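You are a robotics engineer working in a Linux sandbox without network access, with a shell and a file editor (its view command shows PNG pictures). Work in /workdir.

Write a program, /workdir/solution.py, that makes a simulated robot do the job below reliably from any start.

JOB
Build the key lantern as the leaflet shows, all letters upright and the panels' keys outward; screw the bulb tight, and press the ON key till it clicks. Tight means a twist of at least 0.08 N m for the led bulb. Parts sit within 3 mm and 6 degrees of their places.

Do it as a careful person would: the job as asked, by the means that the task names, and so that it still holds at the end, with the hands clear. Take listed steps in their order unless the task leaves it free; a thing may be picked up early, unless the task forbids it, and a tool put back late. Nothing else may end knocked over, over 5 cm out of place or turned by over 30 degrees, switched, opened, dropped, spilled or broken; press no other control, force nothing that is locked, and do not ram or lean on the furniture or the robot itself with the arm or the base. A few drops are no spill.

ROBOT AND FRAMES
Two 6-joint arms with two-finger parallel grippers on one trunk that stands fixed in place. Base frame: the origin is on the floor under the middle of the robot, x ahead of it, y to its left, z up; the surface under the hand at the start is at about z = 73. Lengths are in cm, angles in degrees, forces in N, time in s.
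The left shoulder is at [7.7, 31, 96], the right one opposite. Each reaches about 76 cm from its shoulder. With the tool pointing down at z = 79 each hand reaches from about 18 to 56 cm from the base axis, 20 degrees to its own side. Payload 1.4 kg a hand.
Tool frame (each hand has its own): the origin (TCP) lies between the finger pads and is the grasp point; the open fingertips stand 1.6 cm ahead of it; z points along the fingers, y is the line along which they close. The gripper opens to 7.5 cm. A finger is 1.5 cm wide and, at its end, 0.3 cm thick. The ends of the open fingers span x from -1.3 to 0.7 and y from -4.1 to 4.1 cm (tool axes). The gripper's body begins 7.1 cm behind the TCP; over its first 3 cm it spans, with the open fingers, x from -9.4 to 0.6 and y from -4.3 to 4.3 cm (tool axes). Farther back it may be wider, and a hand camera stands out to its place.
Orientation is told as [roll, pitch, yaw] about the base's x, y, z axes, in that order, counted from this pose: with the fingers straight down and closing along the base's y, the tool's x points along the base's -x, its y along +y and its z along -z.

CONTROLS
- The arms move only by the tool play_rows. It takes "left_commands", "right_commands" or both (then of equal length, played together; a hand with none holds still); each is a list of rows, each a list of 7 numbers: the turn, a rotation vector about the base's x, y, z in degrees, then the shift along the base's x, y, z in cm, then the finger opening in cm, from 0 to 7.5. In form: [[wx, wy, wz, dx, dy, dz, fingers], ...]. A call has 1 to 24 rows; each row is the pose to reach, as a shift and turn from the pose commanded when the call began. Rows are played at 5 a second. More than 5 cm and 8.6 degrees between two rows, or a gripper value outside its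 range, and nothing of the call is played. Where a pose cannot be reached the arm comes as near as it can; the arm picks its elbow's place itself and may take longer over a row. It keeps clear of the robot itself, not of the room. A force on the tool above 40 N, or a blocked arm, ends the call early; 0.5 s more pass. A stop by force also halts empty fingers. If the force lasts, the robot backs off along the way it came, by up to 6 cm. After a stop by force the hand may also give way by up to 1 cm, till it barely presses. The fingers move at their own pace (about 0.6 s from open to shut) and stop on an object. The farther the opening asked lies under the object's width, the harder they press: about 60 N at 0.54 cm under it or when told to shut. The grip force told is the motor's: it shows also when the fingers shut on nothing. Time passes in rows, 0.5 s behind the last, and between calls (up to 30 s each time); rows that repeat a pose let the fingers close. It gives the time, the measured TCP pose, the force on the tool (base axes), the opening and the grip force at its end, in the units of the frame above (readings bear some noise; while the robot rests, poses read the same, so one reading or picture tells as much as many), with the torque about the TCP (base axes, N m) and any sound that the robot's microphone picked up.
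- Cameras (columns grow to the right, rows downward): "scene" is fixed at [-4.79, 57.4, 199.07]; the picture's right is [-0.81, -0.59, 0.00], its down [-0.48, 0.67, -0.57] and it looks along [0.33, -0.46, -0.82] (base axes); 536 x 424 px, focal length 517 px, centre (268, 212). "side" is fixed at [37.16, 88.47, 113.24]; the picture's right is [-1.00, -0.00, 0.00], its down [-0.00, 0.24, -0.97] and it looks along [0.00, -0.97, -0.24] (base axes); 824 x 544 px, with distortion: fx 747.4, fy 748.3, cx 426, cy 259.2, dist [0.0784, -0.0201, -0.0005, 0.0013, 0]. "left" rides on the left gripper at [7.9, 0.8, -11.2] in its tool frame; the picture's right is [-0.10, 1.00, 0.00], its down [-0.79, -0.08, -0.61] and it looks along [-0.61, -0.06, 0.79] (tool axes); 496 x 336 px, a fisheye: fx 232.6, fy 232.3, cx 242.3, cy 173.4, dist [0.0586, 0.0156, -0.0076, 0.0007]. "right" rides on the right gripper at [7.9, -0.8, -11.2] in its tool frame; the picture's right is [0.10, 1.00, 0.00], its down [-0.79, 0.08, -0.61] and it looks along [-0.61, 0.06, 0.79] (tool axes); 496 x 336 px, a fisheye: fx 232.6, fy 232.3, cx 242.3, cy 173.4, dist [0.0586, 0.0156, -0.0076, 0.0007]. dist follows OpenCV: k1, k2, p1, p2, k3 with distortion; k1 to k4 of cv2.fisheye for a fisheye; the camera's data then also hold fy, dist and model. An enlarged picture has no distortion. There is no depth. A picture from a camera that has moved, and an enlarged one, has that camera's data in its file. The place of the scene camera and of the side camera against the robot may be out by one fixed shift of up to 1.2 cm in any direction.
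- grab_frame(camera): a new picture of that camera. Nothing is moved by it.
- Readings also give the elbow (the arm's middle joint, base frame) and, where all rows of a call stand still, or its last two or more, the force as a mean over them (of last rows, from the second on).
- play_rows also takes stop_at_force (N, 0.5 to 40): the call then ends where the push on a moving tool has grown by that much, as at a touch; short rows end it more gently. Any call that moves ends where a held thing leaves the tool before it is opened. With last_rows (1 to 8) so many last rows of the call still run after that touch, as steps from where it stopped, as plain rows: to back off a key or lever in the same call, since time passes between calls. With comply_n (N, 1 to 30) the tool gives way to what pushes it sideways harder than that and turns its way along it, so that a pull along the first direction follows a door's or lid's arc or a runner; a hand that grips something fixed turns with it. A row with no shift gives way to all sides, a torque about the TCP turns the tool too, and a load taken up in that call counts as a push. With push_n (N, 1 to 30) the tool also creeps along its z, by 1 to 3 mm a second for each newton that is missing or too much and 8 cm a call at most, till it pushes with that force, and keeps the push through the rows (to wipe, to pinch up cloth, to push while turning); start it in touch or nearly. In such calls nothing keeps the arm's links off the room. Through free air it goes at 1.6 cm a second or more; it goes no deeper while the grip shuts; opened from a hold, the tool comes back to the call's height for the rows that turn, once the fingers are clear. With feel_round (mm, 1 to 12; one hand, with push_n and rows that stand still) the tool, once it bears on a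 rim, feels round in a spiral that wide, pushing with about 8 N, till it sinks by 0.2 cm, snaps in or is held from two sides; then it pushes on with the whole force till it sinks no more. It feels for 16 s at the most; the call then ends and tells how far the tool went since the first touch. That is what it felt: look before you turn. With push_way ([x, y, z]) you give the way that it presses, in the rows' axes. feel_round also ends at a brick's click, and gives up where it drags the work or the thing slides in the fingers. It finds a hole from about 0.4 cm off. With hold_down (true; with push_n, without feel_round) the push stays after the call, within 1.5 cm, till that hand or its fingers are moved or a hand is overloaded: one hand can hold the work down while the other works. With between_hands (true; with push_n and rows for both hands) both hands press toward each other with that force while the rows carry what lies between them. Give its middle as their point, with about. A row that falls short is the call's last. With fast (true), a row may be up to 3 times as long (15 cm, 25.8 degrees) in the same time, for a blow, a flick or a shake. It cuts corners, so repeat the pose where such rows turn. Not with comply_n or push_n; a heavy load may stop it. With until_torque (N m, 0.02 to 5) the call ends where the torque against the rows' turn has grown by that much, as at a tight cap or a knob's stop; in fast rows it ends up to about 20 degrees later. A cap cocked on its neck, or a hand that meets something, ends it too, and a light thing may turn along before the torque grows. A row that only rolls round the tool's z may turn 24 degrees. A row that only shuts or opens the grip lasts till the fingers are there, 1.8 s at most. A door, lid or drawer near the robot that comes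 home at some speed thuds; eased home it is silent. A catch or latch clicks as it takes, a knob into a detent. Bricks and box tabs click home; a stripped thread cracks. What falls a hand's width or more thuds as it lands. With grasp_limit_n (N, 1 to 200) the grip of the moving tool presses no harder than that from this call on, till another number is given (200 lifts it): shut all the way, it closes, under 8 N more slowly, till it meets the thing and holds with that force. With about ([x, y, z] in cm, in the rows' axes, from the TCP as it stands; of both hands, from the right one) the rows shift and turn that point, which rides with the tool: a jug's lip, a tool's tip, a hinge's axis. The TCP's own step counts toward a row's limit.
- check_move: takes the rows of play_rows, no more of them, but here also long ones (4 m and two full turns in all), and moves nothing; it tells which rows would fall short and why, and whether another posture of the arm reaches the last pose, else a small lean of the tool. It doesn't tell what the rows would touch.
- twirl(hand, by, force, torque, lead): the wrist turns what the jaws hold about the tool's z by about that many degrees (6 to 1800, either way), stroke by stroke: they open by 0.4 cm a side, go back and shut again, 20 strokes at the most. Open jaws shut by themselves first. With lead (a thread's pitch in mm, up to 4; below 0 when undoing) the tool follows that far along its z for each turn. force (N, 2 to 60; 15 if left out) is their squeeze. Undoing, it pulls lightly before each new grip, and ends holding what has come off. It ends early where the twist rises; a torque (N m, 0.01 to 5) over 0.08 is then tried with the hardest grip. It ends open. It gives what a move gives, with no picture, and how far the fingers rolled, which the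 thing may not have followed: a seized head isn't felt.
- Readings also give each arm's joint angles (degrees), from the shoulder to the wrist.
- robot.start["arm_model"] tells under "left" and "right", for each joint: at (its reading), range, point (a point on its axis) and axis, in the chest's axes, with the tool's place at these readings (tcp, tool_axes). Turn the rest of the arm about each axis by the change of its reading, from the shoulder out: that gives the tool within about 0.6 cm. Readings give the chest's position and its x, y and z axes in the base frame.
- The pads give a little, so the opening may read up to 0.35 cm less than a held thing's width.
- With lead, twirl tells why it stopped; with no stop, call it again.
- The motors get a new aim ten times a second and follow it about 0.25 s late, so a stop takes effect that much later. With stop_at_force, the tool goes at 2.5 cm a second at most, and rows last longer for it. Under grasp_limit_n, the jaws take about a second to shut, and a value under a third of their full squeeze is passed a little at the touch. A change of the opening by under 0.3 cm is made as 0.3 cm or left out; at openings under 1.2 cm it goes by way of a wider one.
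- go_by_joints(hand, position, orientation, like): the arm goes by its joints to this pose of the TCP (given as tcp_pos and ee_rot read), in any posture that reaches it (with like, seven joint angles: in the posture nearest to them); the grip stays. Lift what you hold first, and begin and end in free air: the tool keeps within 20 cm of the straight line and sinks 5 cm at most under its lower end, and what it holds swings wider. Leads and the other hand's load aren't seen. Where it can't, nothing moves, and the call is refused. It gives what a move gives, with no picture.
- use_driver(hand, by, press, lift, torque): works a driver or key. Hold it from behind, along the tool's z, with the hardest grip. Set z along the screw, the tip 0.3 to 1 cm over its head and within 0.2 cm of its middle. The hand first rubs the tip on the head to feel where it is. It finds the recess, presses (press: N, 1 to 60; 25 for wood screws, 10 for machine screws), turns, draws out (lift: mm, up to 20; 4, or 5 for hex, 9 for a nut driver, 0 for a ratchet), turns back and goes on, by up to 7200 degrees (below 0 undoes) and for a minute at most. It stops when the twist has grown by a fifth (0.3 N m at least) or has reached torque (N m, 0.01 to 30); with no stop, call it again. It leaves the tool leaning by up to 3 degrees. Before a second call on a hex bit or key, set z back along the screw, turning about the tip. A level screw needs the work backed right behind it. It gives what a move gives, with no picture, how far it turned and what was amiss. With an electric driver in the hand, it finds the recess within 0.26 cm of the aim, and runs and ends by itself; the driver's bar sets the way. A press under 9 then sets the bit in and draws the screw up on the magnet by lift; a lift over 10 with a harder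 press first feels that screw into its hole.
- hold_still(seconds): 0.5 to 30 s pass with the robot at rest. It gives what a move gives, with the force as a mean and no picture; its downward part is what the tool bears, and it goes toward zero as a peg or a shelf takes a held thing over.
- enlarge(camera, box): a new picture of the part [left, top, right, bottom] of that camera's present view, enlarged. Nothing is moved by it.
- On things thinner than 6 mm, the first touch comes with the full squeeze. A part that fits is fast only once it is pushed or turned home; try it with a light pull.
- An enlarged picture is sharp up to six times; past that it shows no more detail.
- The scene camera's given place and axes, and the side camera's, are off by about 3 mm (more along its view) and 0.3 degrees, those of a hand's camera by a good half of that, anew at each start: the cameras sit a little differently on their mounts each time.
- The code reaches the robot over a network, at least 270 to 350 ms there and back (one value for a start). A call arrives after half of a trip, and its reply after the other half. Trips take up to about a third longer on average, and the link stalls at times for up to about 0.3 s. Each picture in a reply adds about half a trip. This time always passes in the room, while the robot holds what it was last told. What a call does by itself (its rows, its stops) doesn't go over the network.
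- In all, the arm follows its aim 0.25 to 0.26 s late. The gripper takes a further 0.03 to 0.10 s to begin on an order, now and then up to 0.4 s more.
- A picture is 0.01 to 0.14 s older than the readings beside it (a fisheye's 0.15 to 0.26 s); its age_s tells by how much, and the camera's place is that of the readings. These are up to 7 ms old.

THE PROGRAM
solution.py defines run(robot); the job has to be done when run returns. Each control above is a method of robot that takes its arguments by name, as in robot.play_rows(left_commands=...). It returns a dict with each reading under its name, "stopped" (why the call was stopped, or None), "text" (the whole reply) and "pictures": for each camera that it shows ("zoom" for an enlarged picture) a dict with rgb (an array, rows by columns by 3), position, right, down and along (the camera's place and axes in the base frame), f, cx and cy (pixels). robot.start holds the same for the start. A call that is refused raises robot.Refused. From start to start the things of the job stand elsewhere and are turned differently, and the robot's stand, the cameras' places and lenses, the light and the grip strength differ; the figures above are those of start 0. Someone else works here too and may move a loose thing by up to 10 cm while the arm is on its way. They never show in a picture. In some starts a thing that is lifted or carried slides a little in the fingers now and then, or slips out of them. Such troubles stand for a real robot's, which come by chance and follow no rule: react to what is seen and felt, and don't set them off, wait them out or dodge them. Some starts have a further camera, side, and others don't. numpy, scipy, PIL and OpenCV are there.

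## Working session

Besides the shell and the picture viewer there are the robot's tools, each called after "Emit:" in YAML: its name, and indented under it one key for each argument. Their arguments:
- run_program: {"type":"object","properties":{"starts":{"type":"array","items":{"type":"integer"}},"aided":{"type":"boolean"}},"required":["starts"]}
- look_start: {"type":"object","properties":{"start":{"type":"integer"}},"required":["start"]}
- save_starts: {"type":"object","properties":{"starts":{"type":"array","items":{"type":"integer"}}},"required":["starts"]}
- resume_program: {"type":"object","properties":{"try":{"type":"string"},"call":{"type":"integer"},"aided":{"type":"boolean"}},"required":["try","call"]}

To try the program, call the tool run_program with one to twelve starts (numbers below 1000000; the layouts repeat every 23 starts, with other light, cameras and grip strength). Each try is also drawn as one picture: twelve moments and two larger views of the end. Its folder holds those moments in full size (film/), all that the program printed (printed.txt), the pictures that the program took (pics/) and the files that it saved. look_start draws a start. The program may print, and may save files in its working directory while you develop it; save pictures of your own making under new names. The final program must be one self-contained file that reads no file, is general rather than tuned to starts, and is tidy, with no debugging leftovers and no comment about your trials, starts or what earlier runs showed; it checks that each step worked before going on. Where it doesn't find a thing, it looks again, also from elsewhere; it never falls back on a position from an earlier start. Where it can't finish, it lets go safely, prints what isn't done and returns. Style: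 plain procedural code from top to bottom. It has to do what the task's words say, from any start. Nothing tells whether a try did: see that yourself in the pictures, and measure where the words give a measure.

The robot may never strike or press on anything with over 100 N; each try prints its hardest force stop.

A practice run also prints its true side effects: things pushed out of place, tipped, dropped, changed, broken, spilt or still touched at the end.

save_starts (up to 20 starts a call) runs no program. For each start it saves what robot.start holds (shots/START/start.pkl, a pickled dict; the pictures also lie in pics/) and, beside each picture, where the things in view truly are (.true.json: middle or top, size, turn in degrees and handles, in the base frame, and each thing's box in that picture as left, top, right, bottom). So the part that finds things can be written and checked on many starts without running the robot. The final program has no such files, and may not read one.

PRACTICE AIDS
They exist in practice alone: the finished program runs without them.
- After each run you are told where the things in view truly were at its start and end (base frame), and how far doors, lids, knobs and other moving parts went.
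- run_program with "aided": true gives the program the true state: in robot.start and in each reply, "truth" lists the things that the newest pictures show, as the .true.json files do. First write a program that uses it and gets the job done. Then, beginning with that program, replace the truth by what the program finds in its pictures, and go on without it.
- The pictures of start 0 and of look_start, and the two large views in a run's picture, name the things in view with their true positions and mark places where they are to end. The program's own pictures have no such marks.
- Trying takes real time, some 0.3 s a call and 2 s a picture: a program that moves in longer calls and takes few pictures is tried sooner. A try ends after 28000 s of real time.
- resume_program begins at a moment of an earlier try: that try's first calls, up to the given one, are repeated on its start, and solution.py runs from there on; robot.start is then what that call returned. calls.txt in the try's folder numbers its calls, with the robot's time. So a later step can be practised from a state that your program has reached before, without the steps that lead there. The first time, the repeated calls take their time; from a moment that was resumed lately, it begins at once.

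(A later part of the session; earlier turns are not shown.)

```bash
cd /workdir; cat src/60_vision.py; cat dev/sub.py
```

```text
# ---------------------------------------------------------------- matching edges

def project(lens, points):
    """Pixels for points in the camera's frame."""
    flat = points[..., :2] / np.maximum(points[..., 2:], 0.1)
    if lens.get("model") == "fisheye":
        radius = norm(points[..., :2], axis=-1, keepdims=True) + 1e-9
        angle = np.arctan2(radius, points[..., 2:])
        flat = points[..., :2] / radius * angle * np.polyval([*lens["dist"][::-1], 1], angle ** 2)
    return flat * (lens["f"], lens.get("fy", lens["f"])) + (lens["cx"], lens["cy"])


def photograph(hand, target=None, radius=None):
    """A picture from a hand's camera: all of its view, or a ball round a target enlarged."""
    arm = world.arms[hand]
    if target is None:
        picture = world.robot.grab_frame(camera=hand)["pictures"][hand]
    else:
        point, size = carry(inverse(where(CAMERAS[hand])), [target])[0], np.array(arm.lens["rgb"].shape[1::-1])
        half = np.clip(arm.lens["f"] * np.arctan(radius / norm(point)), 42, 130)
        middle = np.clip(project(arm.lens, point), half, size - half)
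        picture = world.robot.enlarge(camera=hand, box=np.r_[middle - half, middle + half].tolist())["pictures"]["zoom"]
    seen = backward(hand, camera_pose(picture) @ inverse(arm.mount))[0]
    arm.read = np.where(np.abs(seen - arm.read) < 0.15, (seen + arm.read) / 2, seen)
    image = cv2.GaussianBlur(8 * np.sqrt(picture["rgb"].astype(np.float32) + 4), (0, 0), 1.0)
    return {**picture, "hand": hand, "image": image, "maps": {}}


def outlines(form, eye):
    """The sharp edges of a shape, with the outlines that its round parts show to an eye."""
    lines = list(form["lines"])
    for x, y, r0, z0, r1, z1 in form["cones"]:
        away = eye[:2] - (x, y)
        cosine = (r0 + (r1 - r0) / (z1 - z0) * (eye[2] - z0)) / max(norm(away), 1e-6)
        for side in (-1, 1) * bool(abs(cosine) < 1):
            angle = np.arctan2(away[1], away[0]) + side * np.arccos(cosine)
            lines.append([(x + r * np.cos(angle), y + r * np.sin(angle), z) for r, z in ((r0, z0), (r1, z1))])
    for radius in form["balls"]:
        share = (radius / norm(eye)) ** 2
        axes = np.linalg.svd(eye[None])[2]
        ring = share * eye + circle(radius * np.sqrt(1 - share), 0, count=36) @ axes[[1, 2, 0]]
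        lines += [line for line in wires(ring)["lines"] if line[:, 2].min() > -0.65 * radius]
    return np.array(lines)


def hidden(points, eye, hulls):
    """Which points lie behind or in any of some convex hulls."""
    planes, starts = np.concatenate(hulls), np.cumsum([0] + [len(planes) for planes in hulls[:-1]])
    height = planes[:, :3] @ points.T + planes[:, 3:] + 0.03
    slope = planes[:, :3] @ (eye - points).T
    share = -height / np.where(np.abs(slope) < 1e-9, 1e-9, slope)
    enters = np.maximum.reduceat(np.where(slope < 0, share, 0), starts)
    leaves = np.minimum.reduceat(np.where(slope >= 0, share, 1), starts)
    return (np.maximum(enters, 0) < np.minimum(leaves, 1)).any(0)


def in_sight(hand, points, tool=None, skip=()):
    """Which points are hidden from a hand's camera by no thing and no hand, were the tool at a pose."""
    tool = where(hand) if tool is None else tool
    eye, clear = (tool @ world.poses[CAMERAS[hand]])[:3, 3], np.ones(len(points), bool)
    blockers = [(tool if each == hand else where(each), hand_hulls(world.arms[each].width), 20) for each in HANDS]
    blockers += [(tool @ inverse(where(hand)) @ where(name) if name in load_of(hand) else where(name),
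                  SHAPES[name]["hulls"], 20 if "board" in name else 13) for name in things() if name not in skip]
    for pose, hulls, size in blockers:
        back = inverse(pose)
        near = clear & (norm(np.cross(unit(points - eye), pose[:3, 3] - eye), axis=1) < size)
        if near.any():
            clear[near] = ~hidden(carry(back, points[near]), carry(back, [eye])[0], hulls)
    return clear


def in_camera(view, name):
    return inverse(where(CAMERAS[view["hand"]])) @ where(name)


def edge_samples(view, name):
    """Points along the visible edges of a thing: their places, directions and the length each stands for."""
    pose = in_camera(view, name)
    lines = outlines(SHAPES[name], inverse(pose)[:3, 3])
    ends = project(view, carry(pose, lines.reshape(-1, 3))).reshape(-1, 2, 2)
    pixels = norm(ends[:, 1] - ends[:, 0], axis=1)
    counts = np.clip(np.ceil(pixels / 8), 1, 150).astype(int) * (pixels > 2)
    index = np.repeat(np.arange(len(lines)), counts)
    shares = (np.arange(len(index)) - np.repeat(np.cumsum(counts) - counts, counts) + 0.5) / counts[index]
    spans = (lines[:, 1] - lines[:, 0])[index]
    points = lines[index, 0] + shares[:, None] * spans
    seen = carry(pose, points)
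    at = project(view, seen)
    keep = (seen[:, 2] > 3) & (at > 4).all(1) & (at < np.array(view["rgb"].shape[1::-1]) - 4).all(1)
    keep[keep] = in_sight(view["hand"], carry(where(name), points[keep]))
    return points[keep], unit(spans[keep]), (norm(spans, axis=1) / counts[index])[keep]


def imaged(view, pose, points, directions):
    """Where edge points show, their edges' normals, and how the pixels move with the thing's twist."""
    seen = carry(pose, points)
    at = project(view, seen)
    slopes = np.stack([project(view, seen + 0.001 * axis) - at for axis in pose[:3, :3].T], -1) / 0.001
    along = unit(np.einsum("nij,nj->ni", slopes, directions))
    return at, along[:, ::-1] * (1, -1), np.concatenate([np.cross(points[:, None], slopes), slopes], -1)


def nearest_edges(view, at, normals, span):
    """How far along each normal the likeliest edge lies, and how sure it is."""
    steps, profile = np.arange(-span - 2, span + 3), 0
    for side in (-1.5, 0, 1.5):
        grid = ((at + side * normals[:, ::-1] * (1, -1))[:, None] + steps[:, None] * normals[:, None] - 0.5).astype(np.float32)
        profile = profile + cv2.remap(view["image"], grid, None, cv2.INTER_LINEAR, borderMode=cv2.BORDER_REPLICATE) / 3
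    slope = norm(profile[:, 2:] - profile[:, :-2], axis=2) / 2
    before, here, after = slope[:, :-2], slope[:, 1:-1], slope[:, 2:]
    merit = ((here > before) & (here >= after)) * np.minimum(here, 4) * np.exp(-2 * (steps[2:-2] / span) ** 2)
    best = np.arange(len(at)), merit.argmax(1)
    a, b, c = before[best], here[best], after[best]
    offset = steps[2:-2][best[1]] + np.clip((a - c) / np.minimum(2 * (a - 2 * b + c), -1e-6), -0.5, 0.5)
    return offset, np.clip((b - 0.8) / 1.7, 0, 1) * (merit[best] > 0)


def edge_maps(view, radius):
    """For eight directions, how much of an edge of that direction lies within a radius of each pixel."""
    maps = view["maps"]
    if 0 not in maps:
        x, y = (cv2.Sobel(view["image"], cv2.CV_32F, *order) / 8 for order in ((1, 0), (0, 1)))
        xx, xy, yy = (cv2.GaussianBlur((a * b).sum(2), (0, 0), 1.0) for a, b in ((x, x), (x, y), (y, y)))
        maps[0] = []
        for angle in np.arange(8) * np.pi / 8:
            across = np.maximum(np.cos(angle) ** 2 * xx + np.sin(2 * angle) * xy + np.sin(angle) ** 2 * yy, 0)
            strength = np.sqrt(across) - 1.3 * np.sqrt(np.maximum(xx + yy - across, 0))
            maps[0].append(np.clip((strength - 0.6) / 2.5, 0, 1).astype(np.float32))
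    if radius not in maps:
        box = np.ones((radius + 1, radius + 1), np.uint8)
        maps[radius] = np.array([cv2.blur(cv2.dilate(item, box), box.shape) for item in maps[0]])
    return maps[radius]


def hunt(view, at, normals, motion, covariance):
    """Searches the poses that a covariance allows, from coarse to fine, for the twist that fits edges best."""
    root = np.linalg.cholesky(covariance + 1e-10 * np.eye(6))
    some = random.permutation(len(at))[:300]
    at, moves = at[some], motion[some].reshape(-1, 6) @ root
    _, gains, axes = np.linalg.svd(moves / np.sqrt(len(at)), full_matrices=False)
    if gains[0] < 1.2:
        return np.zeros(6)
    bins = np.round(np.arctan2(normals[some, 1], normals[some, 0]) * 8 / np.pi).astype(int) % 8
    moves, (height, width) = (axes @ moves.T).astype(np.float32), view["image"].shape[:2]
    radius = next((r for r in (2, 4, 8, 16) if np.prod(np.maximum(3 * gains / r, 1)) < 2000), 32)
    elite, spread = np.zeros((1, 6)), np.full(6, 1.3)
    for radius in [r for r in (32, 16, 8, 4, 2) if r <= radius] + [2]:
        count = 3000 if len(elite) == 1 else 1200
        trials = np.r_[elite, elite[random.integers(len(elite), size=count)] + random.normal(size=(count, 6)) * spread]
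        x, y = np.moveaxis((at.astype(np.float32) + (trials.astype(np.float32) @ moves).reshape(len(trials), -1, 2)).astype(np.int32), -1, 0)
        fit = edge_maps(view, radius).ravel()[(bins * height + np.clip(y, 0, height - 1)) * width + np.clip(x, 0, width - 1)]
        elite = trials[np.argsort(0.003 * (trials ** 2).sum(1) - fit.mean(1))[:16]]
        spread = np.minimum(0.45 * radius / gains, 0.6)
    return root @ axes.T @ elite[0]


def match(view, names):
    """Fits things that move together to a picture and updates the filter.

    Returns the share of edges found, and as evidence the length of those found less that of those missed.
    """
    camera, prior = CAMERAS[view["hand"]], world.covariance
    samples = {name: edge_samples(view, name) for name in names}
    if sum(len(points) for points, _, _ in samples.values()) < 15:
        return 0.0, -np.inf
    leader = relative_sensitivity(names[0], camera)
    doubt = leader @ prior @ leader.T
    moves = [(carry(link, points), directions @ link[:3, :3].T) for name, (points, directions, _) in samples.items()
             for link in [inverse(where(names[0])) @ where(name)]]
    twist = hunt(view, *imaged(view, in_camera(view, names[0]), *map(np.concatenate, zip(*moves))), doubt)
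    moved = prior @ leader.T @ np.linalg.solve(doubt + 1e-10 * np.eye(6), twist)
    correct(moved)
    for step, span in enumerate((7, 5, 4, 3, 3)):
        if step in (0, 2):
            samples = {name: edge_samples(view, name) for name in names}
        rows, information, pull, found = [], [], [], []
        for name, (points, directions, lengths) in samples.items():
            if len(points):
                at, normals, motion = imaged(view, in_camera(view, name), points, directions)
                slopes = np.einsum("ni,nij->nj", normals, motion)
                offset, sure = nearest_edges(view, at, normals, span)
                noise = 0.35 ** 2 + 0.018 ** 2 * (slopes[:, 3:] ** 2).sum(1)
                weights = sure * lengths / 1.5 / noise / (1 + offset ** 2 / (noise + (span / 4) ** 2))
                floor = np.eye(6) + (slopes.T * weights @ slopes) * np.r_[np.full(3, 0.001), np.full(3, 0.01)] ** 2
                information.append(np.linalg.solve(floor, slopes.T * weights @ slopes))
                pull.append(np.linalg.solve(floor, slopes.T @ (weights * offset)))
                rows.append(relative_sensitivity(name, camera))
                found.append(np.c_[sure * np.exp(-offset ** 2 / (2 * noise + 1.5)), lengths])
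        if not rows:
            return 0.0, -np.inf
        weighted = np.concatenate([item @ row for item, row in zip(information, rows)])
        gain = prior @ np.concatenate(rows).T
        gain = gain @ np.linalg.inv(np.eye(len(weighted)) + weighted @ gain)
        change = gain @ (np.concatenate(pull) + weighted @ moved) - moved
        correct(change)
        moved = moved + change
    posterior = prior - gain @ weighted @ prior
    world.covariance = (posterior + posterior.T) / 2
    found, lengths = np.concatenate(found).T
    return np.average(found, weights=lengths), (found - 0.45) @ lengths


def confirm(view, names, least=0.4):
    """Matches things and keeps the result only if enough of their edges are there."""
    saved = snapshot()
    quality = match(view, names)[0]
    if quality < least:
        restore(saved)
    return quality >= least


def plausible(view, name):
    """Whether a thing can be where it has been fitted: a held one reaches between the pads, and the bulb shows pale."""
    if world.parents[name] in HANDS:
        pads = carry(inverse(world.poses[name]), [(x, 0, z) for x in (-0.6, 0.6) for z in (0, 0.8, 1.6)])
        if clearance(pads, 0.0, scene_of([(shift(), bounds) for bounds in SHAPES[name]["bounds"]])) > 0.4:
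            return False
    return name != "bulb" or pale_globe(view)


def refit(view, name, angle, length, frame=None, utmost=15):
    """Matches a thing that may have moved a little, or much more if that fits clearly better. Returns the quality."""
    saved, results = snapshot(), []
    for scale, handicap in ((1, 0), (4, 0.05), (12, 0.08)):
        restore(saved)
        loosen(name, np.minimum(np.multiply(angle, scale), utmost), np.multiply(length, scale), frame)
        quality, evidence = match(view, [name])
        if not plausible(view, name) or np.isinf(evidence):
            quality, evidence = 0.0, -100.0
        results.append((evidence - handicap * (abs(evidence) + 12), quality, snapshot(), scale))
    _, quality, best, scale = max(results, key=lambda result: result[0])
    restore(best if quality > 0.45 else saved)
    report("refit", name, view, [quality, float(scale), *[result[0] for result in results]])
    return quality


def camera_tools(hand, target, distance, towards, spread, count):
    """Random tool poses from which a hand's camera sees a target from about one of some directions."""
    out = unit(np.resize(towards, (count, 3)) + random.normal(size=(count, 3)) * spread)
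    aside = unit(np.cross(out, random.normal(size=(count, 3))))
    rays = shift(*(target + out * distance * random.uniform(0.9, 1.35, (count, 1))).T)
    rays[:, :3, :3] = np.stack([np.cross(out, aside), aside, -out], -1)
    tools = rays @ turn(y=random.uniform(12, 19, count)) @ turn(x=random.uniform(-12, 12, count))
    return tools @ shift(*-world.poses[CAMERAS[hand]][:3, 3])


def viewpoints(hand, target, distance, towards):
    """Free postures from which a hand's camera sees a target from about one of some directions, best first, and their costs."""
    tools = camera_tools(hand, target, distance, towards, 0.5, 12000)
    out = unit((tools @ world.poses[CAMERAS[hand]])[:, :3, 3] - target)
    joints, margin = reach(hand, tools)
    costs = np.degrees(np.arccos((out @ towards.T).max(1))) + 0.25 * np.abs(joints - joints_now(hand)).max(1)
    order = np.argsort(costs)
    order = order[margin[order] > 5][:2500]
    order = order[room_for(hand, joints[order], obstacles(hand), 7.5) > 3] if len(order) else order
    order = np.r_[order[:30], order[30::len(order) // 70 + 1]]
    return list(zip(joints[order], costs[order]))


def go_and_view(hand, target, distance, towards, points, skip=()):
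    """Takes a hand's camera to where it sees a target and most of some points, from farther off if it must."""
    best = (np.inf, None)
    for farther in (0, 6, 12):
        for joints, cost in viewpoints(hand, target, distance + farther, unit(np.reshape(towards, (-1, 3)))):
            unseen = 1 - in_sight(hand, points, tool_at(hand, joints), skip).mean()
            best = min(best, (cost + 150 * unseen + 4 * farther, joints), key=lambda item: item[0])
        if best[0] < 110:
            break
    if best[1] is None:
        raise Trouble(f"the {hand} camera finds no place to look from")
    travel(hand, best[1], 7.5)
def sub(f,a,b,n=1):
    import glob
    f=glob.glob('/workdir/src/'+f+'*')[0] if f[0].isdigit() else f
    s=open(f).read(); assert a in s,(f,a); open(f,'w').write(s.replace(a,b) if n==0 else s.replace(a,b,n))
def put(f,name,text):
    """replaces a top-level function (text '' deletes it)"""
    import glob,re
    f=glob.glob('/workdir/src/'+f+'*')[0]; s=open(f).read(); i=s.index('def '+name+'('); m=re.search(r'\n\n\n(?=\S)',s[i:]); j=i+m.end() if m else len(s)
    open(f,'w').write((s[:i]+(text.strip('\n')+'\n\n\n' if text else '')+s[j:]).rstrip('\n')+'\n')
```

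```bash
cd /workdir; cat src/80_planning.py; cat src/30_kinematics.py
```

```text
# ---------------------------------------------------------------- choosing grips and places

def pinches(name, width, points, spins, tilts, depths, gaps, force, leans=(np.eye(4),), beside=()):
    """Tool poses on a thing. Its points lie at a depth along the fingers, which tilt about their closing line.

    A hand may also come leaning against such a pose, and the thing then turns into line as it is taken.
    """
    poses = products(points, turn(z=spins), turn(y=-np.asarray(tilts)), DOWN, shift(z=-np.asarray(depths)))
    costs = np.resize(8 * (np.asarray(depths) - depths[0]), len(poses))
    balls, own = hand_balls(width + 0.3), scene_of([(shift(), item) for item in (*SHAPES[name]["bounds"], *beside)])
    free = clearance(carry(poses, balls[:, :3]), balls[:, 3], own) > (-1 if name == "bulb" else 0.1)
    return SimpleNamespace(width=width, force=force, poses=poses[free], costs=costs[free], gaps=gaps, leans=np.array(leans))


FLIPS = turn(x=[0, 180])
GRIPS = {
    "plinth": pinches("plinth", 2.6, shift(z=1.55), range(0, 360, 20), (0, 10, 20), (1.1,), (0.9,), 200),
    "keycap": pinches("keycap", 1.75, shift(z=0.7) @ np.r_[QUARTERS, turn(x=(90, -90))], (0,), range(-176, 180, 8), (1.1, 1.35),
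                      (0.7, 0.4), 30, products(turn(x=range(-21, 22, 7)), turn(z=range(-28, 29, 7)))),
    "bulb": pinches("bulb", 3.5, products(turn(z=range(0, 360, 15)), turn(x=(0, -20, 20, -40, 40))), (0,), range(-138, 140, 12),
                    (0.4, 0.9), (0.9, 0.5), 25),
    "tube": pinches("tube", 5.0, products(FLIPS, shift(z=(2.6, 1))), range(0, 360, 15), range(-30, 130, 10), (0,), (1.1, 0.6), 25,
                    turn(z=(0, -12, 12, -22, 22))),
    "post": pinches("post 1", 1.8, shift(z=(9.7, 8.9)), range(0, 360, 90), range(-96, 97, 6), (0.3, 1.0), (0.8,), 50,
                    turn(x=(0, -4, 4, -8, 8))),
    "panel": pinches("panel 1", 0.41, shift((-2, -1, 0, 1, 2), 0, 9.9), (0, 180), range(-10, 66, 5), (0.6,), (0.8,), 50,
                     turn(x=(0, -3, 3, -6, 6, -9, 9)), [(x, 0, 6, 0.9, 0.9, 6.2, 0) for x in (-5, 5)]),
    "frame": pinches("frame", 2.7, products(QUARTERS, shift((-1.5, 0, 1.5), 4.95, 0.7)), (0, 180), range(-14, 50, 7), (1.15, 1.4),
                     (0.8, 0.5), 200),
    "roof": pinches("roof", 1.8, shift(z=2.05), range(0, 360, 15), range(-16, 50, 8), (0.8, 1.1), (0.8,), 50)}
GRIPS["panel"].costs += (3 * np.abs(carry(GRIPS["panel"].poses, [(0, 0, 0.6)])[:, 0, 0])
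                         + 0.015 * (tilt_of(GRIPS["panel"].poses @ DOWN) - 30) ** 2)
GRIPS["post"].costs += 20 * (GRIPS["post"].poses[:, 2, 0] > 0.55)
PRESSES = products(shift(z=0.7), QUARTERS, turn(y=range(-20, 21, 5)), DOWN, shift(z=-1.1))  # upright grips on the keycap


def rescues(*kinds):
    """Grips for a fallen thing, with the fingertips a depth past some points. The top is better left to the other hand.

    The open hand may lean about a point's x axis and stand off to one side. The thing turns into line as it is taken.
    """
    columns = []
    for points, tilts, depths, leans, offsets, openings in kinds:
        poses = products(QUARTERS[::2], turn(y=tilts), DOWN)
        tips = carry(poses, [(0.7, 0, 1.6), (-0.5, 0, 1.6), (-1.3, 0, 0.7)])[..., 2].min(1)
        poses = products(shift(z=-np.asarray(depths)), shift(z=-tips) @ poses)
        shallow = np.repeat(25 * (depths[0] - np.array(depths)), 2 * len(tilts))
        costs = 0.5 * np.abs(leans)[:, None] + 0.25 * tilt_of(poses @ DOWN) + shallow
        tools, openings = products(points, turn(x=leans) @ shift(y=offsets), poses), np.repeat(openings, len(poses))
        costs = np.resize(costs, len(tools)) + 7 * np.maximum(tools[:, 2, 3] - 5.8, 0)
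        columns.append((tools, products(points, turn(x=0 * leans), poses), costs, np.resize(openings, len(tools))))
    return SimpleNamespace(**dict(zip(("tools", "poses", "costs", "openings"), map(np.concatenate, zip(*columns)))))


LEANS = np.array([0, 10, -10, 17, -17, 24, -24, 31, -31])
SCOOPS = np.clip(-LEANS / 7, -3.15, 3.15)  # the lower finger then goes just under a panel's edge, and raises it
POST_SIDES = products(shift(z=np.arange(1.2, 11, 1.45)), QUARTERS, turn(y=90))
PANEL_EDGES = np.concatenate([shift(z=5.5) @ turn(y=side) @ shift(np.linspace(-3.4, 3.4, 5), 0, half)
                              for side, half in ((0, 5.5), (90, 4.55), (180, 5.5), (270, 4.55))])
PANEL_KEYS = products(shift(0, -1.17, 4.59), turn(x=90), QUARTERS[:2], shift((-0.96, 0.96)))  # across all four rows
RESCUES = {"post": rescues((POST_SIDES, range(-45, 46, 15), (0.8, 0.45, 0.15), LEANS, 0, 3.2 + np.abs(LEANS) / 40)),
           "panel": rescues((PANEL_EDGES, range(-40, 41, 20), (0.85,), LEANS, SCOOPS, np.maximum(2 * np.abs(SCOOPS) + 1.2, 2)),
                            (PANEL_KEYS, range(-40, 41, 10), (0.7,), LEANS[:1], 0, 7.5))}

# How high the hand waits over a thing, and lifts it; and from how high the thing is lowered into its place.
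RISES = {"plinth": (2.5, 2.5), "keycap": (2.5, 2.5), "bulb": (4, 3), "tube": (6, 8), "post": (5.3, 3.2),
         "panel": (3.8, 13.2), "frame": (2.5, 2.5), "roof": (2.5, 2.5)}

# Where the parts sit on the plinth.
SEATS = {"keycap": shift(*SWITCH, 0.5)[None], "bulb": products(shift(z=5.8), turn(z=range(0, 360, 20))),
         "tube": products(shift(z=4), turn(z=range(0, 360, 20)), FLIPS), "post": products(QUARTERS, shift(-5, -5)),
         "panel": products(QUARTERS, shift(y=-5)), "frame": products(shift(z=11.2), QUARTERS),
         "roof": products(shift(z=12.4), QUARTERS)}


def stops(name, rest, spins=np.eye(4), drawback=0, angles=()):
    """The poses, some leaning by angles, in which a thing can be let go on a level top to settle into one of its rests."""
    angles, rests, points = np.r_[0, np.repeat(angles, 4)], products(rest, spins), skin(SHAPES[name]["bounds"])
    axes = np.resize(QUARTERS, (len(angles), 4, 4))
    poses, settled = products(axes @ turn(x=angles) @ inverse(axes), rests), np.tile(rests, (len(angles), 1, 1))
    poses[:, 2, 3] += carry(settled, points)[..., 2].min(1) - carry(poses, points)[..., 2].min(1)
    return SimpleNamespace(poses=poses, settled=settled, costs=np.repeat(0.5 * angles, len(rests)), drawback=drawback)


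STOPS = {"keycap": [stops("keycap", RESTS["keycap"][0][rest], QUARTERS, drawback, (20, 32))
                    for rest, drawback in ((0, 0), (1, 90), (3, 180))],
         "tube": [stops("tube", RESTS["tube"][0][rest], products(FLIPS, HEADINGS), 10 * rest, (18,)) for rest in (0, 3)],
         "bulb": [stops("bulb", RESTS["bulb"][0][0], HEADINGS)], "panel": [stops("panel 1", shift())],
         **{name: [stops(name, RESTS[name][0][0])] for name in ("frame", "roof")}}


def efforts(hand, tools, rise, opening=None, scene=None, along=False):
    """How hard it is for an arm to have its tool at each pose and a rise above it, or behind it along the fingers."""
    costs = np.full(tools.shape[:-2], np.inf)
    likely = tools[..., 2, 2] < 0.4 if along else (tools[..., 2, 2] < -0.05) & (np.abs(tools[..., 2, 1]) < 0.56)
    tools = tools[likely]
    (low, margin), (high, other) = reach(hand, tools), reach(hand, backed(tools, rise, along))
    margin = np.minimum(margin, other)
    found = np.where(margin > 2, 50 * np.exp(-np.abs(margin) / 7) + 0.15 * tilt_of(tools @ DOWN), np.inf)
    for joints in (low, high) if scene else ():
        possible = np.isfinite(found)
        if possible.any():
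            centres, radii = arm_balls(hand, joints[possible], opening)
            room = clearance(centres, radii * 1.12, scene, 1.5)
            found[possible] += np.where(room > 0.05, 25 * np.exp(-np.abs(room) / 0.4), np.inf)
    costs[likely] = found + 20 * np.abs(tools[:, 2, 1]) * (not along)
    return costs


def takings(name, hand, scene):
    """For each grip, the least cost of taking a thing where it is, and the tool's pose on it and opening for that."""
    grips, rise, costs, ways = GRIPS[kind(name)], RISES[kind(name)][0], [], []
    for lean, gap in itertools.product(grips.leans, grips.gaps):
        angle = norm(turn_of(lean))
        opening = min(grips.width + 2 * gap + 1.3 * np.sin(np.radians(angle)), 7.5)
        effort = efforts(hand, where(name) @ grips.poses @ lean, rise, opening, scene)
        costs.append(effort + 6 * angle ** 0.6 + 2 * max(abs(yaw_of(lean)) - 15, 0) + 30 * (grips.gaps[0] - gap))
        ways.append((lean, opening))
    leans, openings = (np.array(column)[np.argmin(costs, 0)] for column in zip(*ways))
    return np.min(costs, 0) + grips.costs, grips.poses @ leans, openings


def settings(name, hand, poses, held, rise, scene=None):
    """The costs of letting go of a thing at each pose, held by each grip."""
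    grips = GRIPS[kind(name)]
    return efforts(hand, poses[:, None] @ held, rise, grips.width + 2 * grips.gaps[-1], scene)


def regrips(name, hand, goals, scene):
    """The costs of changing a panel's grip and then setting it at each goal, by the side of the hand and the new grip."""
    grips = GRIPS["panel"]
    costs = 12 + grips.costs + settings(name, hand, goals, grips.poses, RISES["panel"][1], scene)
    return np.array([np.where(side * grips.poses[:, 1, 1] > 0, costs, np.inf) for side in (-1, 1)])


def finishings(name, hand, goals, held, scene=None):
    """The costs of bringing a thing into each goal, held by each grip."""
    costs = settings(name, hand, goals, held, RISES[kind(name)][1], scene)
    if name in PANELS:
        costs = np.minimum(costs, regrips(name, hand, goals, scene).min(-1)[1 * (held[:, 1, 1] > 0)].T)
    return costs


def on_table(points, inset):
    """Whether points lie among the places where things have stood, so that the table is sure to be there."""
    corners = [carry(where(name), skin(SHAPES[name]["bounds"][:1])) for name in SUPPORTS]
    corners += [[middle_of(name) for name in things()], world.notes.get("table", np.zeros((0, 3)))]
    outline = ConvexHull(np.concatenate(corners)[:, :2])
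    world.notes["table"] = np.concatenate(corners)[outline.vertices]
    return (points[..., :2] @ outline.equations[:, :2].T + outline.equations[:, 2] < -inset).all(-1)


def free_places(name, poses, gap):
    """Sets resting poses down on what is under them, and tells which are level there and clear of all else."""
    points = carry(poses, skin(SHAPES[name]["bounds"]))
    heights = ground(points + unit(points - points.mean(1, keepdims=True)) * 0.8, name)
    points[..., 2] += heights.max(1, keepdims=True)
    others = scene_of([(where(other), bounds) for other in things() if other != name for bounds in SHAPES[other]["bounds"][other in SUPPORTS[1:]:]])
    free = (clearance(points, 0.0, others) > gap) & (np.ptp(heights, axis=1) == 0) & on_table(points.mean(1), min(size_of(name), 5))
    return shift(z=heights.max(1)) @ poses, free


def leavings(ways, held):
    """The cost of each way to let go of a thing, held by each grip, as far as a level top alone decides."""
    tools, balls = ways.poses[:, None] @ held, LINK_BALLS[3]
    clear = (tools[..., 2, :3] @ balls[:, :3].T + tools[..., 2, 3:] > 1.25 * balls[:, 3]).all(-1)
    level = (tools[..., 2, 2] < 0) & (np.abs(tools[..., 2, 1]) < 0.56)
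    costs = ways.drawback + ways.costs[:, None] + 0.3 * tilt_of(tools @ DOWN) + 100 * np.abs(tools[..., 2, 1])
    return np.where(clear & level, costs, np.inf)


def stopovers(name, ways, hand, held, count=20000):
    """Free poses in which a hand with some grips can let go of a thing, those it then settles into, costs and drawbacks."""
    places = shift(*random.uniform((26, -55), (62, 45), (3000, 2)).T) @ turn(z=random.uniform(0, 360, 3000))
    places = places[free_places(name, places @ ways.settled[0], 1.5)[1], :2, 3]
    places = shift(*(np.resize(places, (count, 2)) + random.normal(size=(count, 2))).T) @ turn(z=random.uniform(0, 360, count))
    costs = leavings(ways, held)
    pairs = np.argsort(costs, None)[:max(np.isfinite(costs).sum(), 1)]
    way, grip = np.unravel_index(random.choice(pairs, count), costs.shape)
    effort = efforts(hand, shift(z=TABLE) @ places @ ways.poses[way] @ held[grip], 3)
    some = np.argsort(effort + ways.costs[way] + random.uniform(0, 60, count))[:1500]
    settled, free = free_places(name, places[some] @ ways.settled[way[some]], 1.5)
    settled, way = settled[free][:250], way[some][free][:250]
    return settled @ inverse(ways.settled[way]) @ ways.poses[way], settled, ways.costs[way], np.full(len(way), ways.drawback)


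def prospects(name, held):
    """For each grip, the cost of the best way to let go of a thing."""
    return np.min([leavings(ways, held).min(0) for ways in STOPS[kind(name)]], 0)


def detours(name, goals, scene, starts):
    """Stopovers for a thing, and for each start (a hand, grips and their costs) the costs of going to a goal by them."""
    grips, (above, rise) = GRIPS[kind(name)], RISES[kind(name)]
    found = [stopovers(name, ways, hand, held) for ways in STOPS[kind(name)] for hand, held, _ in starts if len(held)]
    poses, settled, leaning, drawbacks = map(np.concatenate, zip(*found))
    entries = [settings(name, hand, poses, held, above, scene) + costs + leaning[:, None] for hand, held, costs in starts]
    some = np.argsort(np.concatenate(entries, 1).min(1, initial=np.inf) + drawbacks + random.uniform(0, 60, len(poses)))[:200]
    poses, settled, held = poses[some], settled[some], grips.poses[random.permutation(len(grips.poses))[:300]]
    take = np.array([settings(name, hand, settled, held, above, scene) for hand in HANDS])
    finish = np.array([settings(name, hand, goals, held, rise, scene).min(0) for hand in HANDS])
    onward = (take + np.minimum(finish, 110 + prospects(name, held))[:, None]).min((0, 2))
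    onward += 25 + 0.4 * np.sort(np.minimum(take, 100))[..., :25].mean((0, 2))
    return poses, settled, [entry[some] + onward[:, None] for entry in entries]


def taking(hand, tool, held, opening, askew=False, along=False):
    """A plan: the tool's pose on a thing before and after the fingers shut, and whether it comes along the fingers.

    A thing that is taken askew needs another grip before it goes into its seat.
    """
    return SimpleNamespace(hand=hand, tool=tool, held=held, opening=opening, askew=askew, along=along)


def failures(tools):
    """A cost for tool poses like those that have just been tried in vain."""
    return sum(20 * (norm((tools - tried)[..., :3, :3], axis=(-2, -1)) < 0.4) for tried in world.notes["tried"])


def plan_rescue(name, goals):
    """How to take a post or panel that lies anyhow, if may be with the hand that is to pass it to the finishing one."""
    grips, scene, costs = RESCUES[kind(name)], obstacles(None, [name]), []
    tools = where(name) @ grips.tools
    raising = tools[:, 2, 3] > (where(name) @ grips.poses)[:, 2, 3] - 0.4
    for hand in HANDS:
        onward = min(finishings(name, OTHER[hand], goals, GRIPS[kind(name)].poses, scene).min(), 60)
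        effort = np.full(len(tools), np.inf)
        for opening in np.unique(grips.openings):
            some = raising & (grips.openings == opening)
            effort[some] = efforts(hand, shift(z=0.2) @ tools[some], 4, opening, scene, True)
        costs.append(effort + efforts(hand, shift(z=1) @ tools, 5, along=True) / 2 + grips.costs + failures(tools) + onward / 4)
    if not np.isfinite(np.min(costs)):
        raise Trouble(f"no hand can get at the {name}")
    side, best = np.unravel_index(np.argmin(costs), np.shape(costs))
    report("rescue", name, None, (HANDS[side], round(np.min(costs)), round(grips.costs[best]), round(tilt_of(tools[best] @ DOWN)), grips.openings[best], grips.poses[best, :3, 3]))
    return taking(HANDS[side], grips.tools[best], grips.poses[best], grips.openings[best], True, True)


def plan_pick(name, goals, direct=True):
    """How to take a thing so as to bring it to a goal most easily, maybe by stopovers."""
    scene, held = obstacles(None, [name]), GRIPS[kind(name)].poses
    costs, tools, openings = map(np.array, zip(*[takings(name, hand, scene) for hand in HANDS]))
    costs += failures(where(name) @ tools)
    totals = np.full(costs.shape, np.inf)
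    for side, hand in enumerate(HANDS * direct):
        some = np.argsort(costs[side] + finishings(name, hand, goals, held).min(0))[:200]
        totals[side, some] = costs[side, some] + finishings(name, hand, goals, held[some], scene).min(0)
    if totals.min() > 70 and np.isfinite(costs).any() and name in LOOSE:
        ranks = costs + np.minimum(prospects(name, held), 500) + random.uniform(0, 60, costs.shape)
        able = [np.argsort(row)[:min(np.isfinite(row).sum(), 50)] for row in ranks]
        starts = [(hand, held[able[side]], costs[side, able[side]]) for side, hand in enumerate(HANDS)]
        for side, table in enumerate(detours(name, goals, scene, starts)[2]):
            totals[side, able[side]] = np.minimum(totals[side, able[side]], table.min(0, initial=np.inf))
    if name in RACKED and (world.parents[name] is None or np.isinf(totals.min())):
        return plan_rescue(name, goals)
    if np.isinf(totals.min()):
        raise Trouble(f"no way to bring the {name} to its place")
    side, best = np.unravel_index(totals.argmin(), totals.shape)
    report("plan", name, None, (HANDS[side], round(totals.min()), round(costs[side, best]), round(tilt_of(where(name) @ tools[side, best] @ DOWN))))
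    leaning = norm(turn_of(inverse(held[best]) @ tools[side, best])) > 12 or 12 < tilt_of(where(name)) % 90 < 78
    return taking(HANDS[side], tools[side, best], held[best], openings[side, best], name == "keycap" and leaning)


def meeting(hand, name, tools, costs, opening):
    """Where a hand should hold a thing in the air for the other to come to one of some poses on it, and to which."""
    other, scene, held = OTHER[hand], obstacles(None, [name]), inverse(world.poses[name])
    width = min(world.arms[hand].width + 2.2, 7.5)
    back = np.array([(0, 0, 0), (0, 0, -2), (0, 0, -4.5)])
    balls, others = hand_balls(width), hand_balls(opening)
    spaces = norm(carry(held @ shift(*back.T), balls[:, :3]).reshape(-1, 1, 3) - carry(tools, others[:, :3])[:, None], axis=-1)
    spaces = (spaces - np.tile(balls[:, 3], len(back))[:, None] - others[:, 3]).min((1, 2))
    costs = costs + np.where(spaces > 1, 60 * np.exp(-np.abs(spaces) / 1.5), np.inf)
    some = np.argsort(costs)[:200]
    poses = shift(*random.uniform((28, -18, 90), (48, 18, 106), (8000, 3)).T) @ turn(*Rotation.random(8000, random).as_rotvec(True).T)
    poses = poses @ shift(z=-5.5)
    first = efforts(hand, poses @ held, 5, along=True)
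    first[clearance(carry(poses, skin(SHAPES[name]["bounds"])), 0.0, scene) < 3.5] = np.inf
    poses = poses[np.argsort(first + random.uniform(0, 15, len(first)))[:300]]
    totals = efforts(hand, poses @ held, 5, width, scene, True)[:, None] + efforts(other, poses[:, None] @ tools[some], 5, along=True)
    rows, columns = np.unravel_index(np.argsort(totals + costs[some], None)[:400], totals.shape)
    poses, some = poses[rows], some[columns]
    totals = efforts(hand, poses @ held, 5, width, scene, True) + efforts(other, poses @ tools[some], 5, opening, scene, True) + costs[some]
    (giving, sizes), (getting, radii) = (arm_balls(each, reach(each, poses @ grip)[0], 3) for each, grip in ((hand, held), (other, tools[some])))
    apart = norm(giving[:, sizes > 2, None] - getting[:, None, radii > 2], axis=-1) - sizes[sizes > 2, None] - radii[radii > 2]
    totals += np.where(apart.min((1, 2)) > 3, 0, np.inf)
    report("meeting", name, None, [totals.min(), costs[some[totals.argmin()]], spaces[some[totals.argmin()]], *(poses[totals.argmin()] @ shift(z=5.5))[:3, 3]])
    if np.isinf(totals.min()):
        raise Trouble(f"the hands cannot meet at the {name}")
    return poses[totals.argmin()] @ held, some[totals.argmin()]


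def least_pairing(costs, allowed):
    """The pairing of parts (rows) with seats (columns) that costs least, for each table of costs."""
    orders = np.array([order for order in itertools.permutations(range(4)) if allowed[range(4), order].all()])
    totals = np.minimum(costs, 300)[..., range(4), orders].sum(-1)
    return orders[totals.argmin(-1)], totals.min(-1)


def seats_allowed(names):
    """Any post fits any corner. Cream panels go on the switch's side and the back, and red ones on the sides."""
    return np.array([[names is POSTS or (name in world.notes["red"]) == bool(seat % 2) for seat in range(4)] for name in names])


def direct_costs(names, plinths, scene=None):
    """The cost of bringing each of some like parts to each seat in one move, by pose of the plinth."""
    seats, held = SEATS[kind(names[0])], GRIPS[kind(names[0])].poses
    seats, least = seats[::len(seats) // 5 + 1], np.inf
    for hand in HANDS:
        starts = np.array([takings(name, hand, obstacles(None, [name]))[0] for name in names])
        able = random.permutation(np.flatnonzero(starts.min(0) < 70))[:400 if len(plinths) == 1 else 40 * len(names) + 20]
        ends = finishings(names[0], hand, products(plinths, seats), held[able], scene)
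        ends = ends.reshape(len(plinths), 1, len(seats), -1)
        least = np.minimum(least, (starts[:, None, able] + ends).min(-1, initial=np.inf))
    return least


def building_costs(plinths, scene):
    """How hard the rest of the job is with the plinth at each pose."""
    total = least_pairing(direct_costs(POSTS, plinths), seats_allowed(POSTS))[1]
    total = total + least_pairing(direct_costs(PANELS, plinths, scene), seats_allowed(PANELS))[1]
    for name in ("keycap", "tube", "frame", "roof"):
        upright = GRIPS[name].poses[tilt_of(GRIPS[name].poses @ DOWN) < 42]
        upright = upright[random.permutation(len(upright))[:80]]
        ends = np.min([settings(name, hand, plinths @ SEATS[name][0], upright, RISES[name][1]).min(1) for hand in HANDS], 0)
        total = total + np.minimum(np.minimum(direct_costs([name], plinths).min((1, 2)), ends + 30), 300)
    turning = [np.sort(efforts(hand, plinths[:, None] @ SEATS["bulb"] @ DOWN, 3))[:, 4:9].mean(1) for hand in HANDS]
    pressing = [efforts(hand, plinths[:, None] @ SEATS["keycap"] @ PRESSES, 2.5).min(1) for hand in HANDS]
    return total + np.minimum(np.min(turning, 0), 300) + np.minimum(np.min(pressing, 0), 300)


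def building_site():
    """Where the plinth should stand for the arms to reach every seat."""
    now, scene = where("plinth"), obstacles(None, ["plinth"])
    loose = scene_of([(where(name), bounds) for name in things() if name not in STANDING for bounds in SHAPES[name]["bounds"]])
    starts = {hand: takings("plinth", hand, scene)[0] for hand in HANDS}
    best, spread = now, np.array([8, 9, 200])
    for count, racks in ((260, None), (50, obstacles(None, ["plinth", *LOOSE, *POSTS]))):
        x, y, yaw = random.normal(size=(20 * count, 3)).T * spread[:, None]
        poses = shift(best[0, 3] + x, best[1, 3] + y) @ turn(z=yaw_of(best) + yaw) @ RESTS["plinth"][0][0]
        poses, free = free_places("plinth", poses, 1.0)
        poses = np.r_[[now, best], poses[free & (poses[:, 2, 3] < now[2, 3] + 0.5)][:count]]
        moving = np.min([(starts[hand] + settings("plinth", hand, poses, GRIPS["plinth"].poses, 2.5)).min(1) for hand in HANDS], 0)
        crowding = 25 * np.exp(-clearance(carry(poses, skin(SHAPES["plinth"]["bounds"][:1])), 0.0, loose, 8.0) / 2)
        costs = building_costs(poses, racks) + crowding + (moving + 15) * (norm(poses - now, axis=(1, 2)) > 0)
        best, spread = poses[costs.argmin()], np.array([1.5, 1.5, 8])
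    report("site", None, None, [*best[:2, 3], yaw_of(best), costs.min(), costs[0]])
    return best

# ---------------------------------------------------------------- the arms' build (the right mirrors the left)

LOWEST = np.array([-148, -88, 2, -88, 2, -118.0])
HIGHEST = np.array([173, 118, 175, 88, 178, 118.0])
UPPER_ARM, FOREARM, WRIST, TOOL = 26.4, (24.5, 6.0), 7.4, np.array([4.4, 0, 16.63])
SHOULDER = np.array([6, 30, 96.0])
STIFFNESS = np.array([80, 80, 80, 10, 10, 10.0])  # N m per radian
MIRROR = {"left": np.eye(4), "right": np.diag([1.0, -1, 1, 1])}


def links(hand, joints):
    """The poses of upper arm, forearm, wrist and tool."""
    q = np.moveaxis(np.asarray(joints, float), -1, 0)
    upper = shift(*SHOULDER) @ turn(z=-q[0]) @ shift(2) @ turn(y=q[1])
    fore = upper @ shift(z=UPPER_ARM) @ turn(y=q[2] - 90)
    wrist = fore @ shift(FOREARM[0], 0, FOREARM[1]) @ turn(y=q[3] - 90)
    tool = wrist @ shift(z=-WRIST) @ turn(x=q[4] - 90) @ turn(z=q[5]) @ DOWN @ shift(*TOOL)
    return [MIRROR[hand] @ link @ MIRROR[hand] for link in (upper, fore, wrist, tool)]


def forward(hand, joints):
    return links(hand, joints)[-1]


def backward(hand, poses):
    """The joint angles for tool poses, and the room left before the arm is stretched (about in degrees)."""
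    poses = MIRROR[hand] @ poses @ MIRROR[hand]
    axes = poses[..., :3, :3]
    x, y, z = np.moveaxis(poses[..., :3, 3] - axes @ TOOL - SHOULDER, -1, 0)
    heading = np.arctan2(y, x)
    cos, sin = np.cos(heading)[..., None], np.sin(heading)[..., None]
    ahead, aside = cos * axes[..., 0, :] + sin * axes[..., 1, :], cos * axes[..., 1, :] - sin * axes[..., 0, :]
    pitch = np.arctan2(-ahead[..., 2], -axes[..., 2, 2])
    out, up = np.hypot(x, y) - 2 + WRIST * np.sin(pitch), z + WRIST * np.cos(pitch)
    reach, fore = np.hypot(out, up), np.hypot(*FOREARM)
    bend = np.arccos(np.clip((reach ** 2 - UPPER_ARM ** 2 - fore ** 2) / (2 * UPPER_ARM * fore), -1, 1))
    shoulder = np.arctan2(out, up) - np.arctan2(fore * np.sin(bend), UPPER_ARM + fore * np.cos(bend))
    elbow = bend + np.arctan2(FOREARM[1], FOREARM[0])
    joints = [-heading, shoulder, elbow, pitch + np.pi - shoulder - elbow, np.arccos(np.clip(-aside[..., 2], -1, 1)),
              np.arctan2(-aside[..., 0], aside[..., 1])]
    return np.degrees(np.stack(joints, -1)), 6 * (UPPER_ARM + fore - reach)


def jacobian(hand, joints):
    """The tool's twist in the base frame, about the base's origin, per degree of each joint."""
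    poses = forward(hand, joints + np.r_[np.zeros((1, 6)), 0.001 * np.eye(6)])
    steps = poses[1:] @ inverse(poses[0])
    return np.c_[np.radians(turn_of(steps)), steps[:, :3, 3]].T / 0.001


def gravity(joints):
    """How the arm's weight loads each joint, roughly."""
    upper, fore, wrist = np.sin(np.radians(np.cumsum(joints[..., 1:4], -1) - (0, 13.8, 0))).T
    loads = np.zeros(np.shape(joints))
    loads[..., 3] = 0.15 * wrist * np.sin(np.radians(joints[..., 4]))
    loads[..., 2] = loads[..., 3] + 0.45 * fore
    loads[..., 1] = loads[..., 2] + 0.8 * upper
    return loads


# Balls that fill the arm, as (x, y, z, radius) in the frame of their link.
FINGER_BALLS = np.array([(x, radius, z, radius) for z, radius, row in (
    (1.42, 0.18, (-0.28, 0.1, 0.48)), (0.8, 0.28, (-0.85, -0.25, 0.38)), (0, 0.38, (-1.5, -0.6, 0.28)),
    (-1, 0.6, (-2.3, -1.1, 0.05)), (-2.2, 0.87, (-3.3, -1.8, -0.2)), (-3.6, 1.15, (-5.5, -3, -0.5)),
    (-5, 1.35, (-8.2, -5.7, -3.2, -0.7))) for x in row])
LINK_BALLS = [np.array(balls, float) for balls in (
    [(0, 0, z, 5) for z in (12, 19, 26)],
    [(x, 0, 6, 4.5) for x in (4, 10, 16)] + [(21, 0, 3, 4.5)],
    [(0, 0, 0, 4.5), (0, 0, -7.4, 4), (4.5, 0, -7.4, 3.4), (7, 0, -7.4, 3.4), (0, 0, -4, 4)],
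    [(x, y, -6.6, 1.35) for x in (-8.2, -5.7, -3.2, -0.7) for y in (-3.1, -1, 1, 3.1)]
    + [(-4.4, 0, -10, 3.3), (-4.4, 0, -13, 3.3), (-8.3, 0, -9, 1.8), (9, 0, -12.5, 2.6)]
    + [(x, 0, -12.3, 1.1) for x in (0, 2, 4, 6)])]


def hand_balls(opening):
    return np.concatenate(LINK_BALLS[3:] + [(FINGER_BALLS + (0, opening / 2, 0, 0)) * (1, side, 1, 1) for side in (-1, 1)])
```

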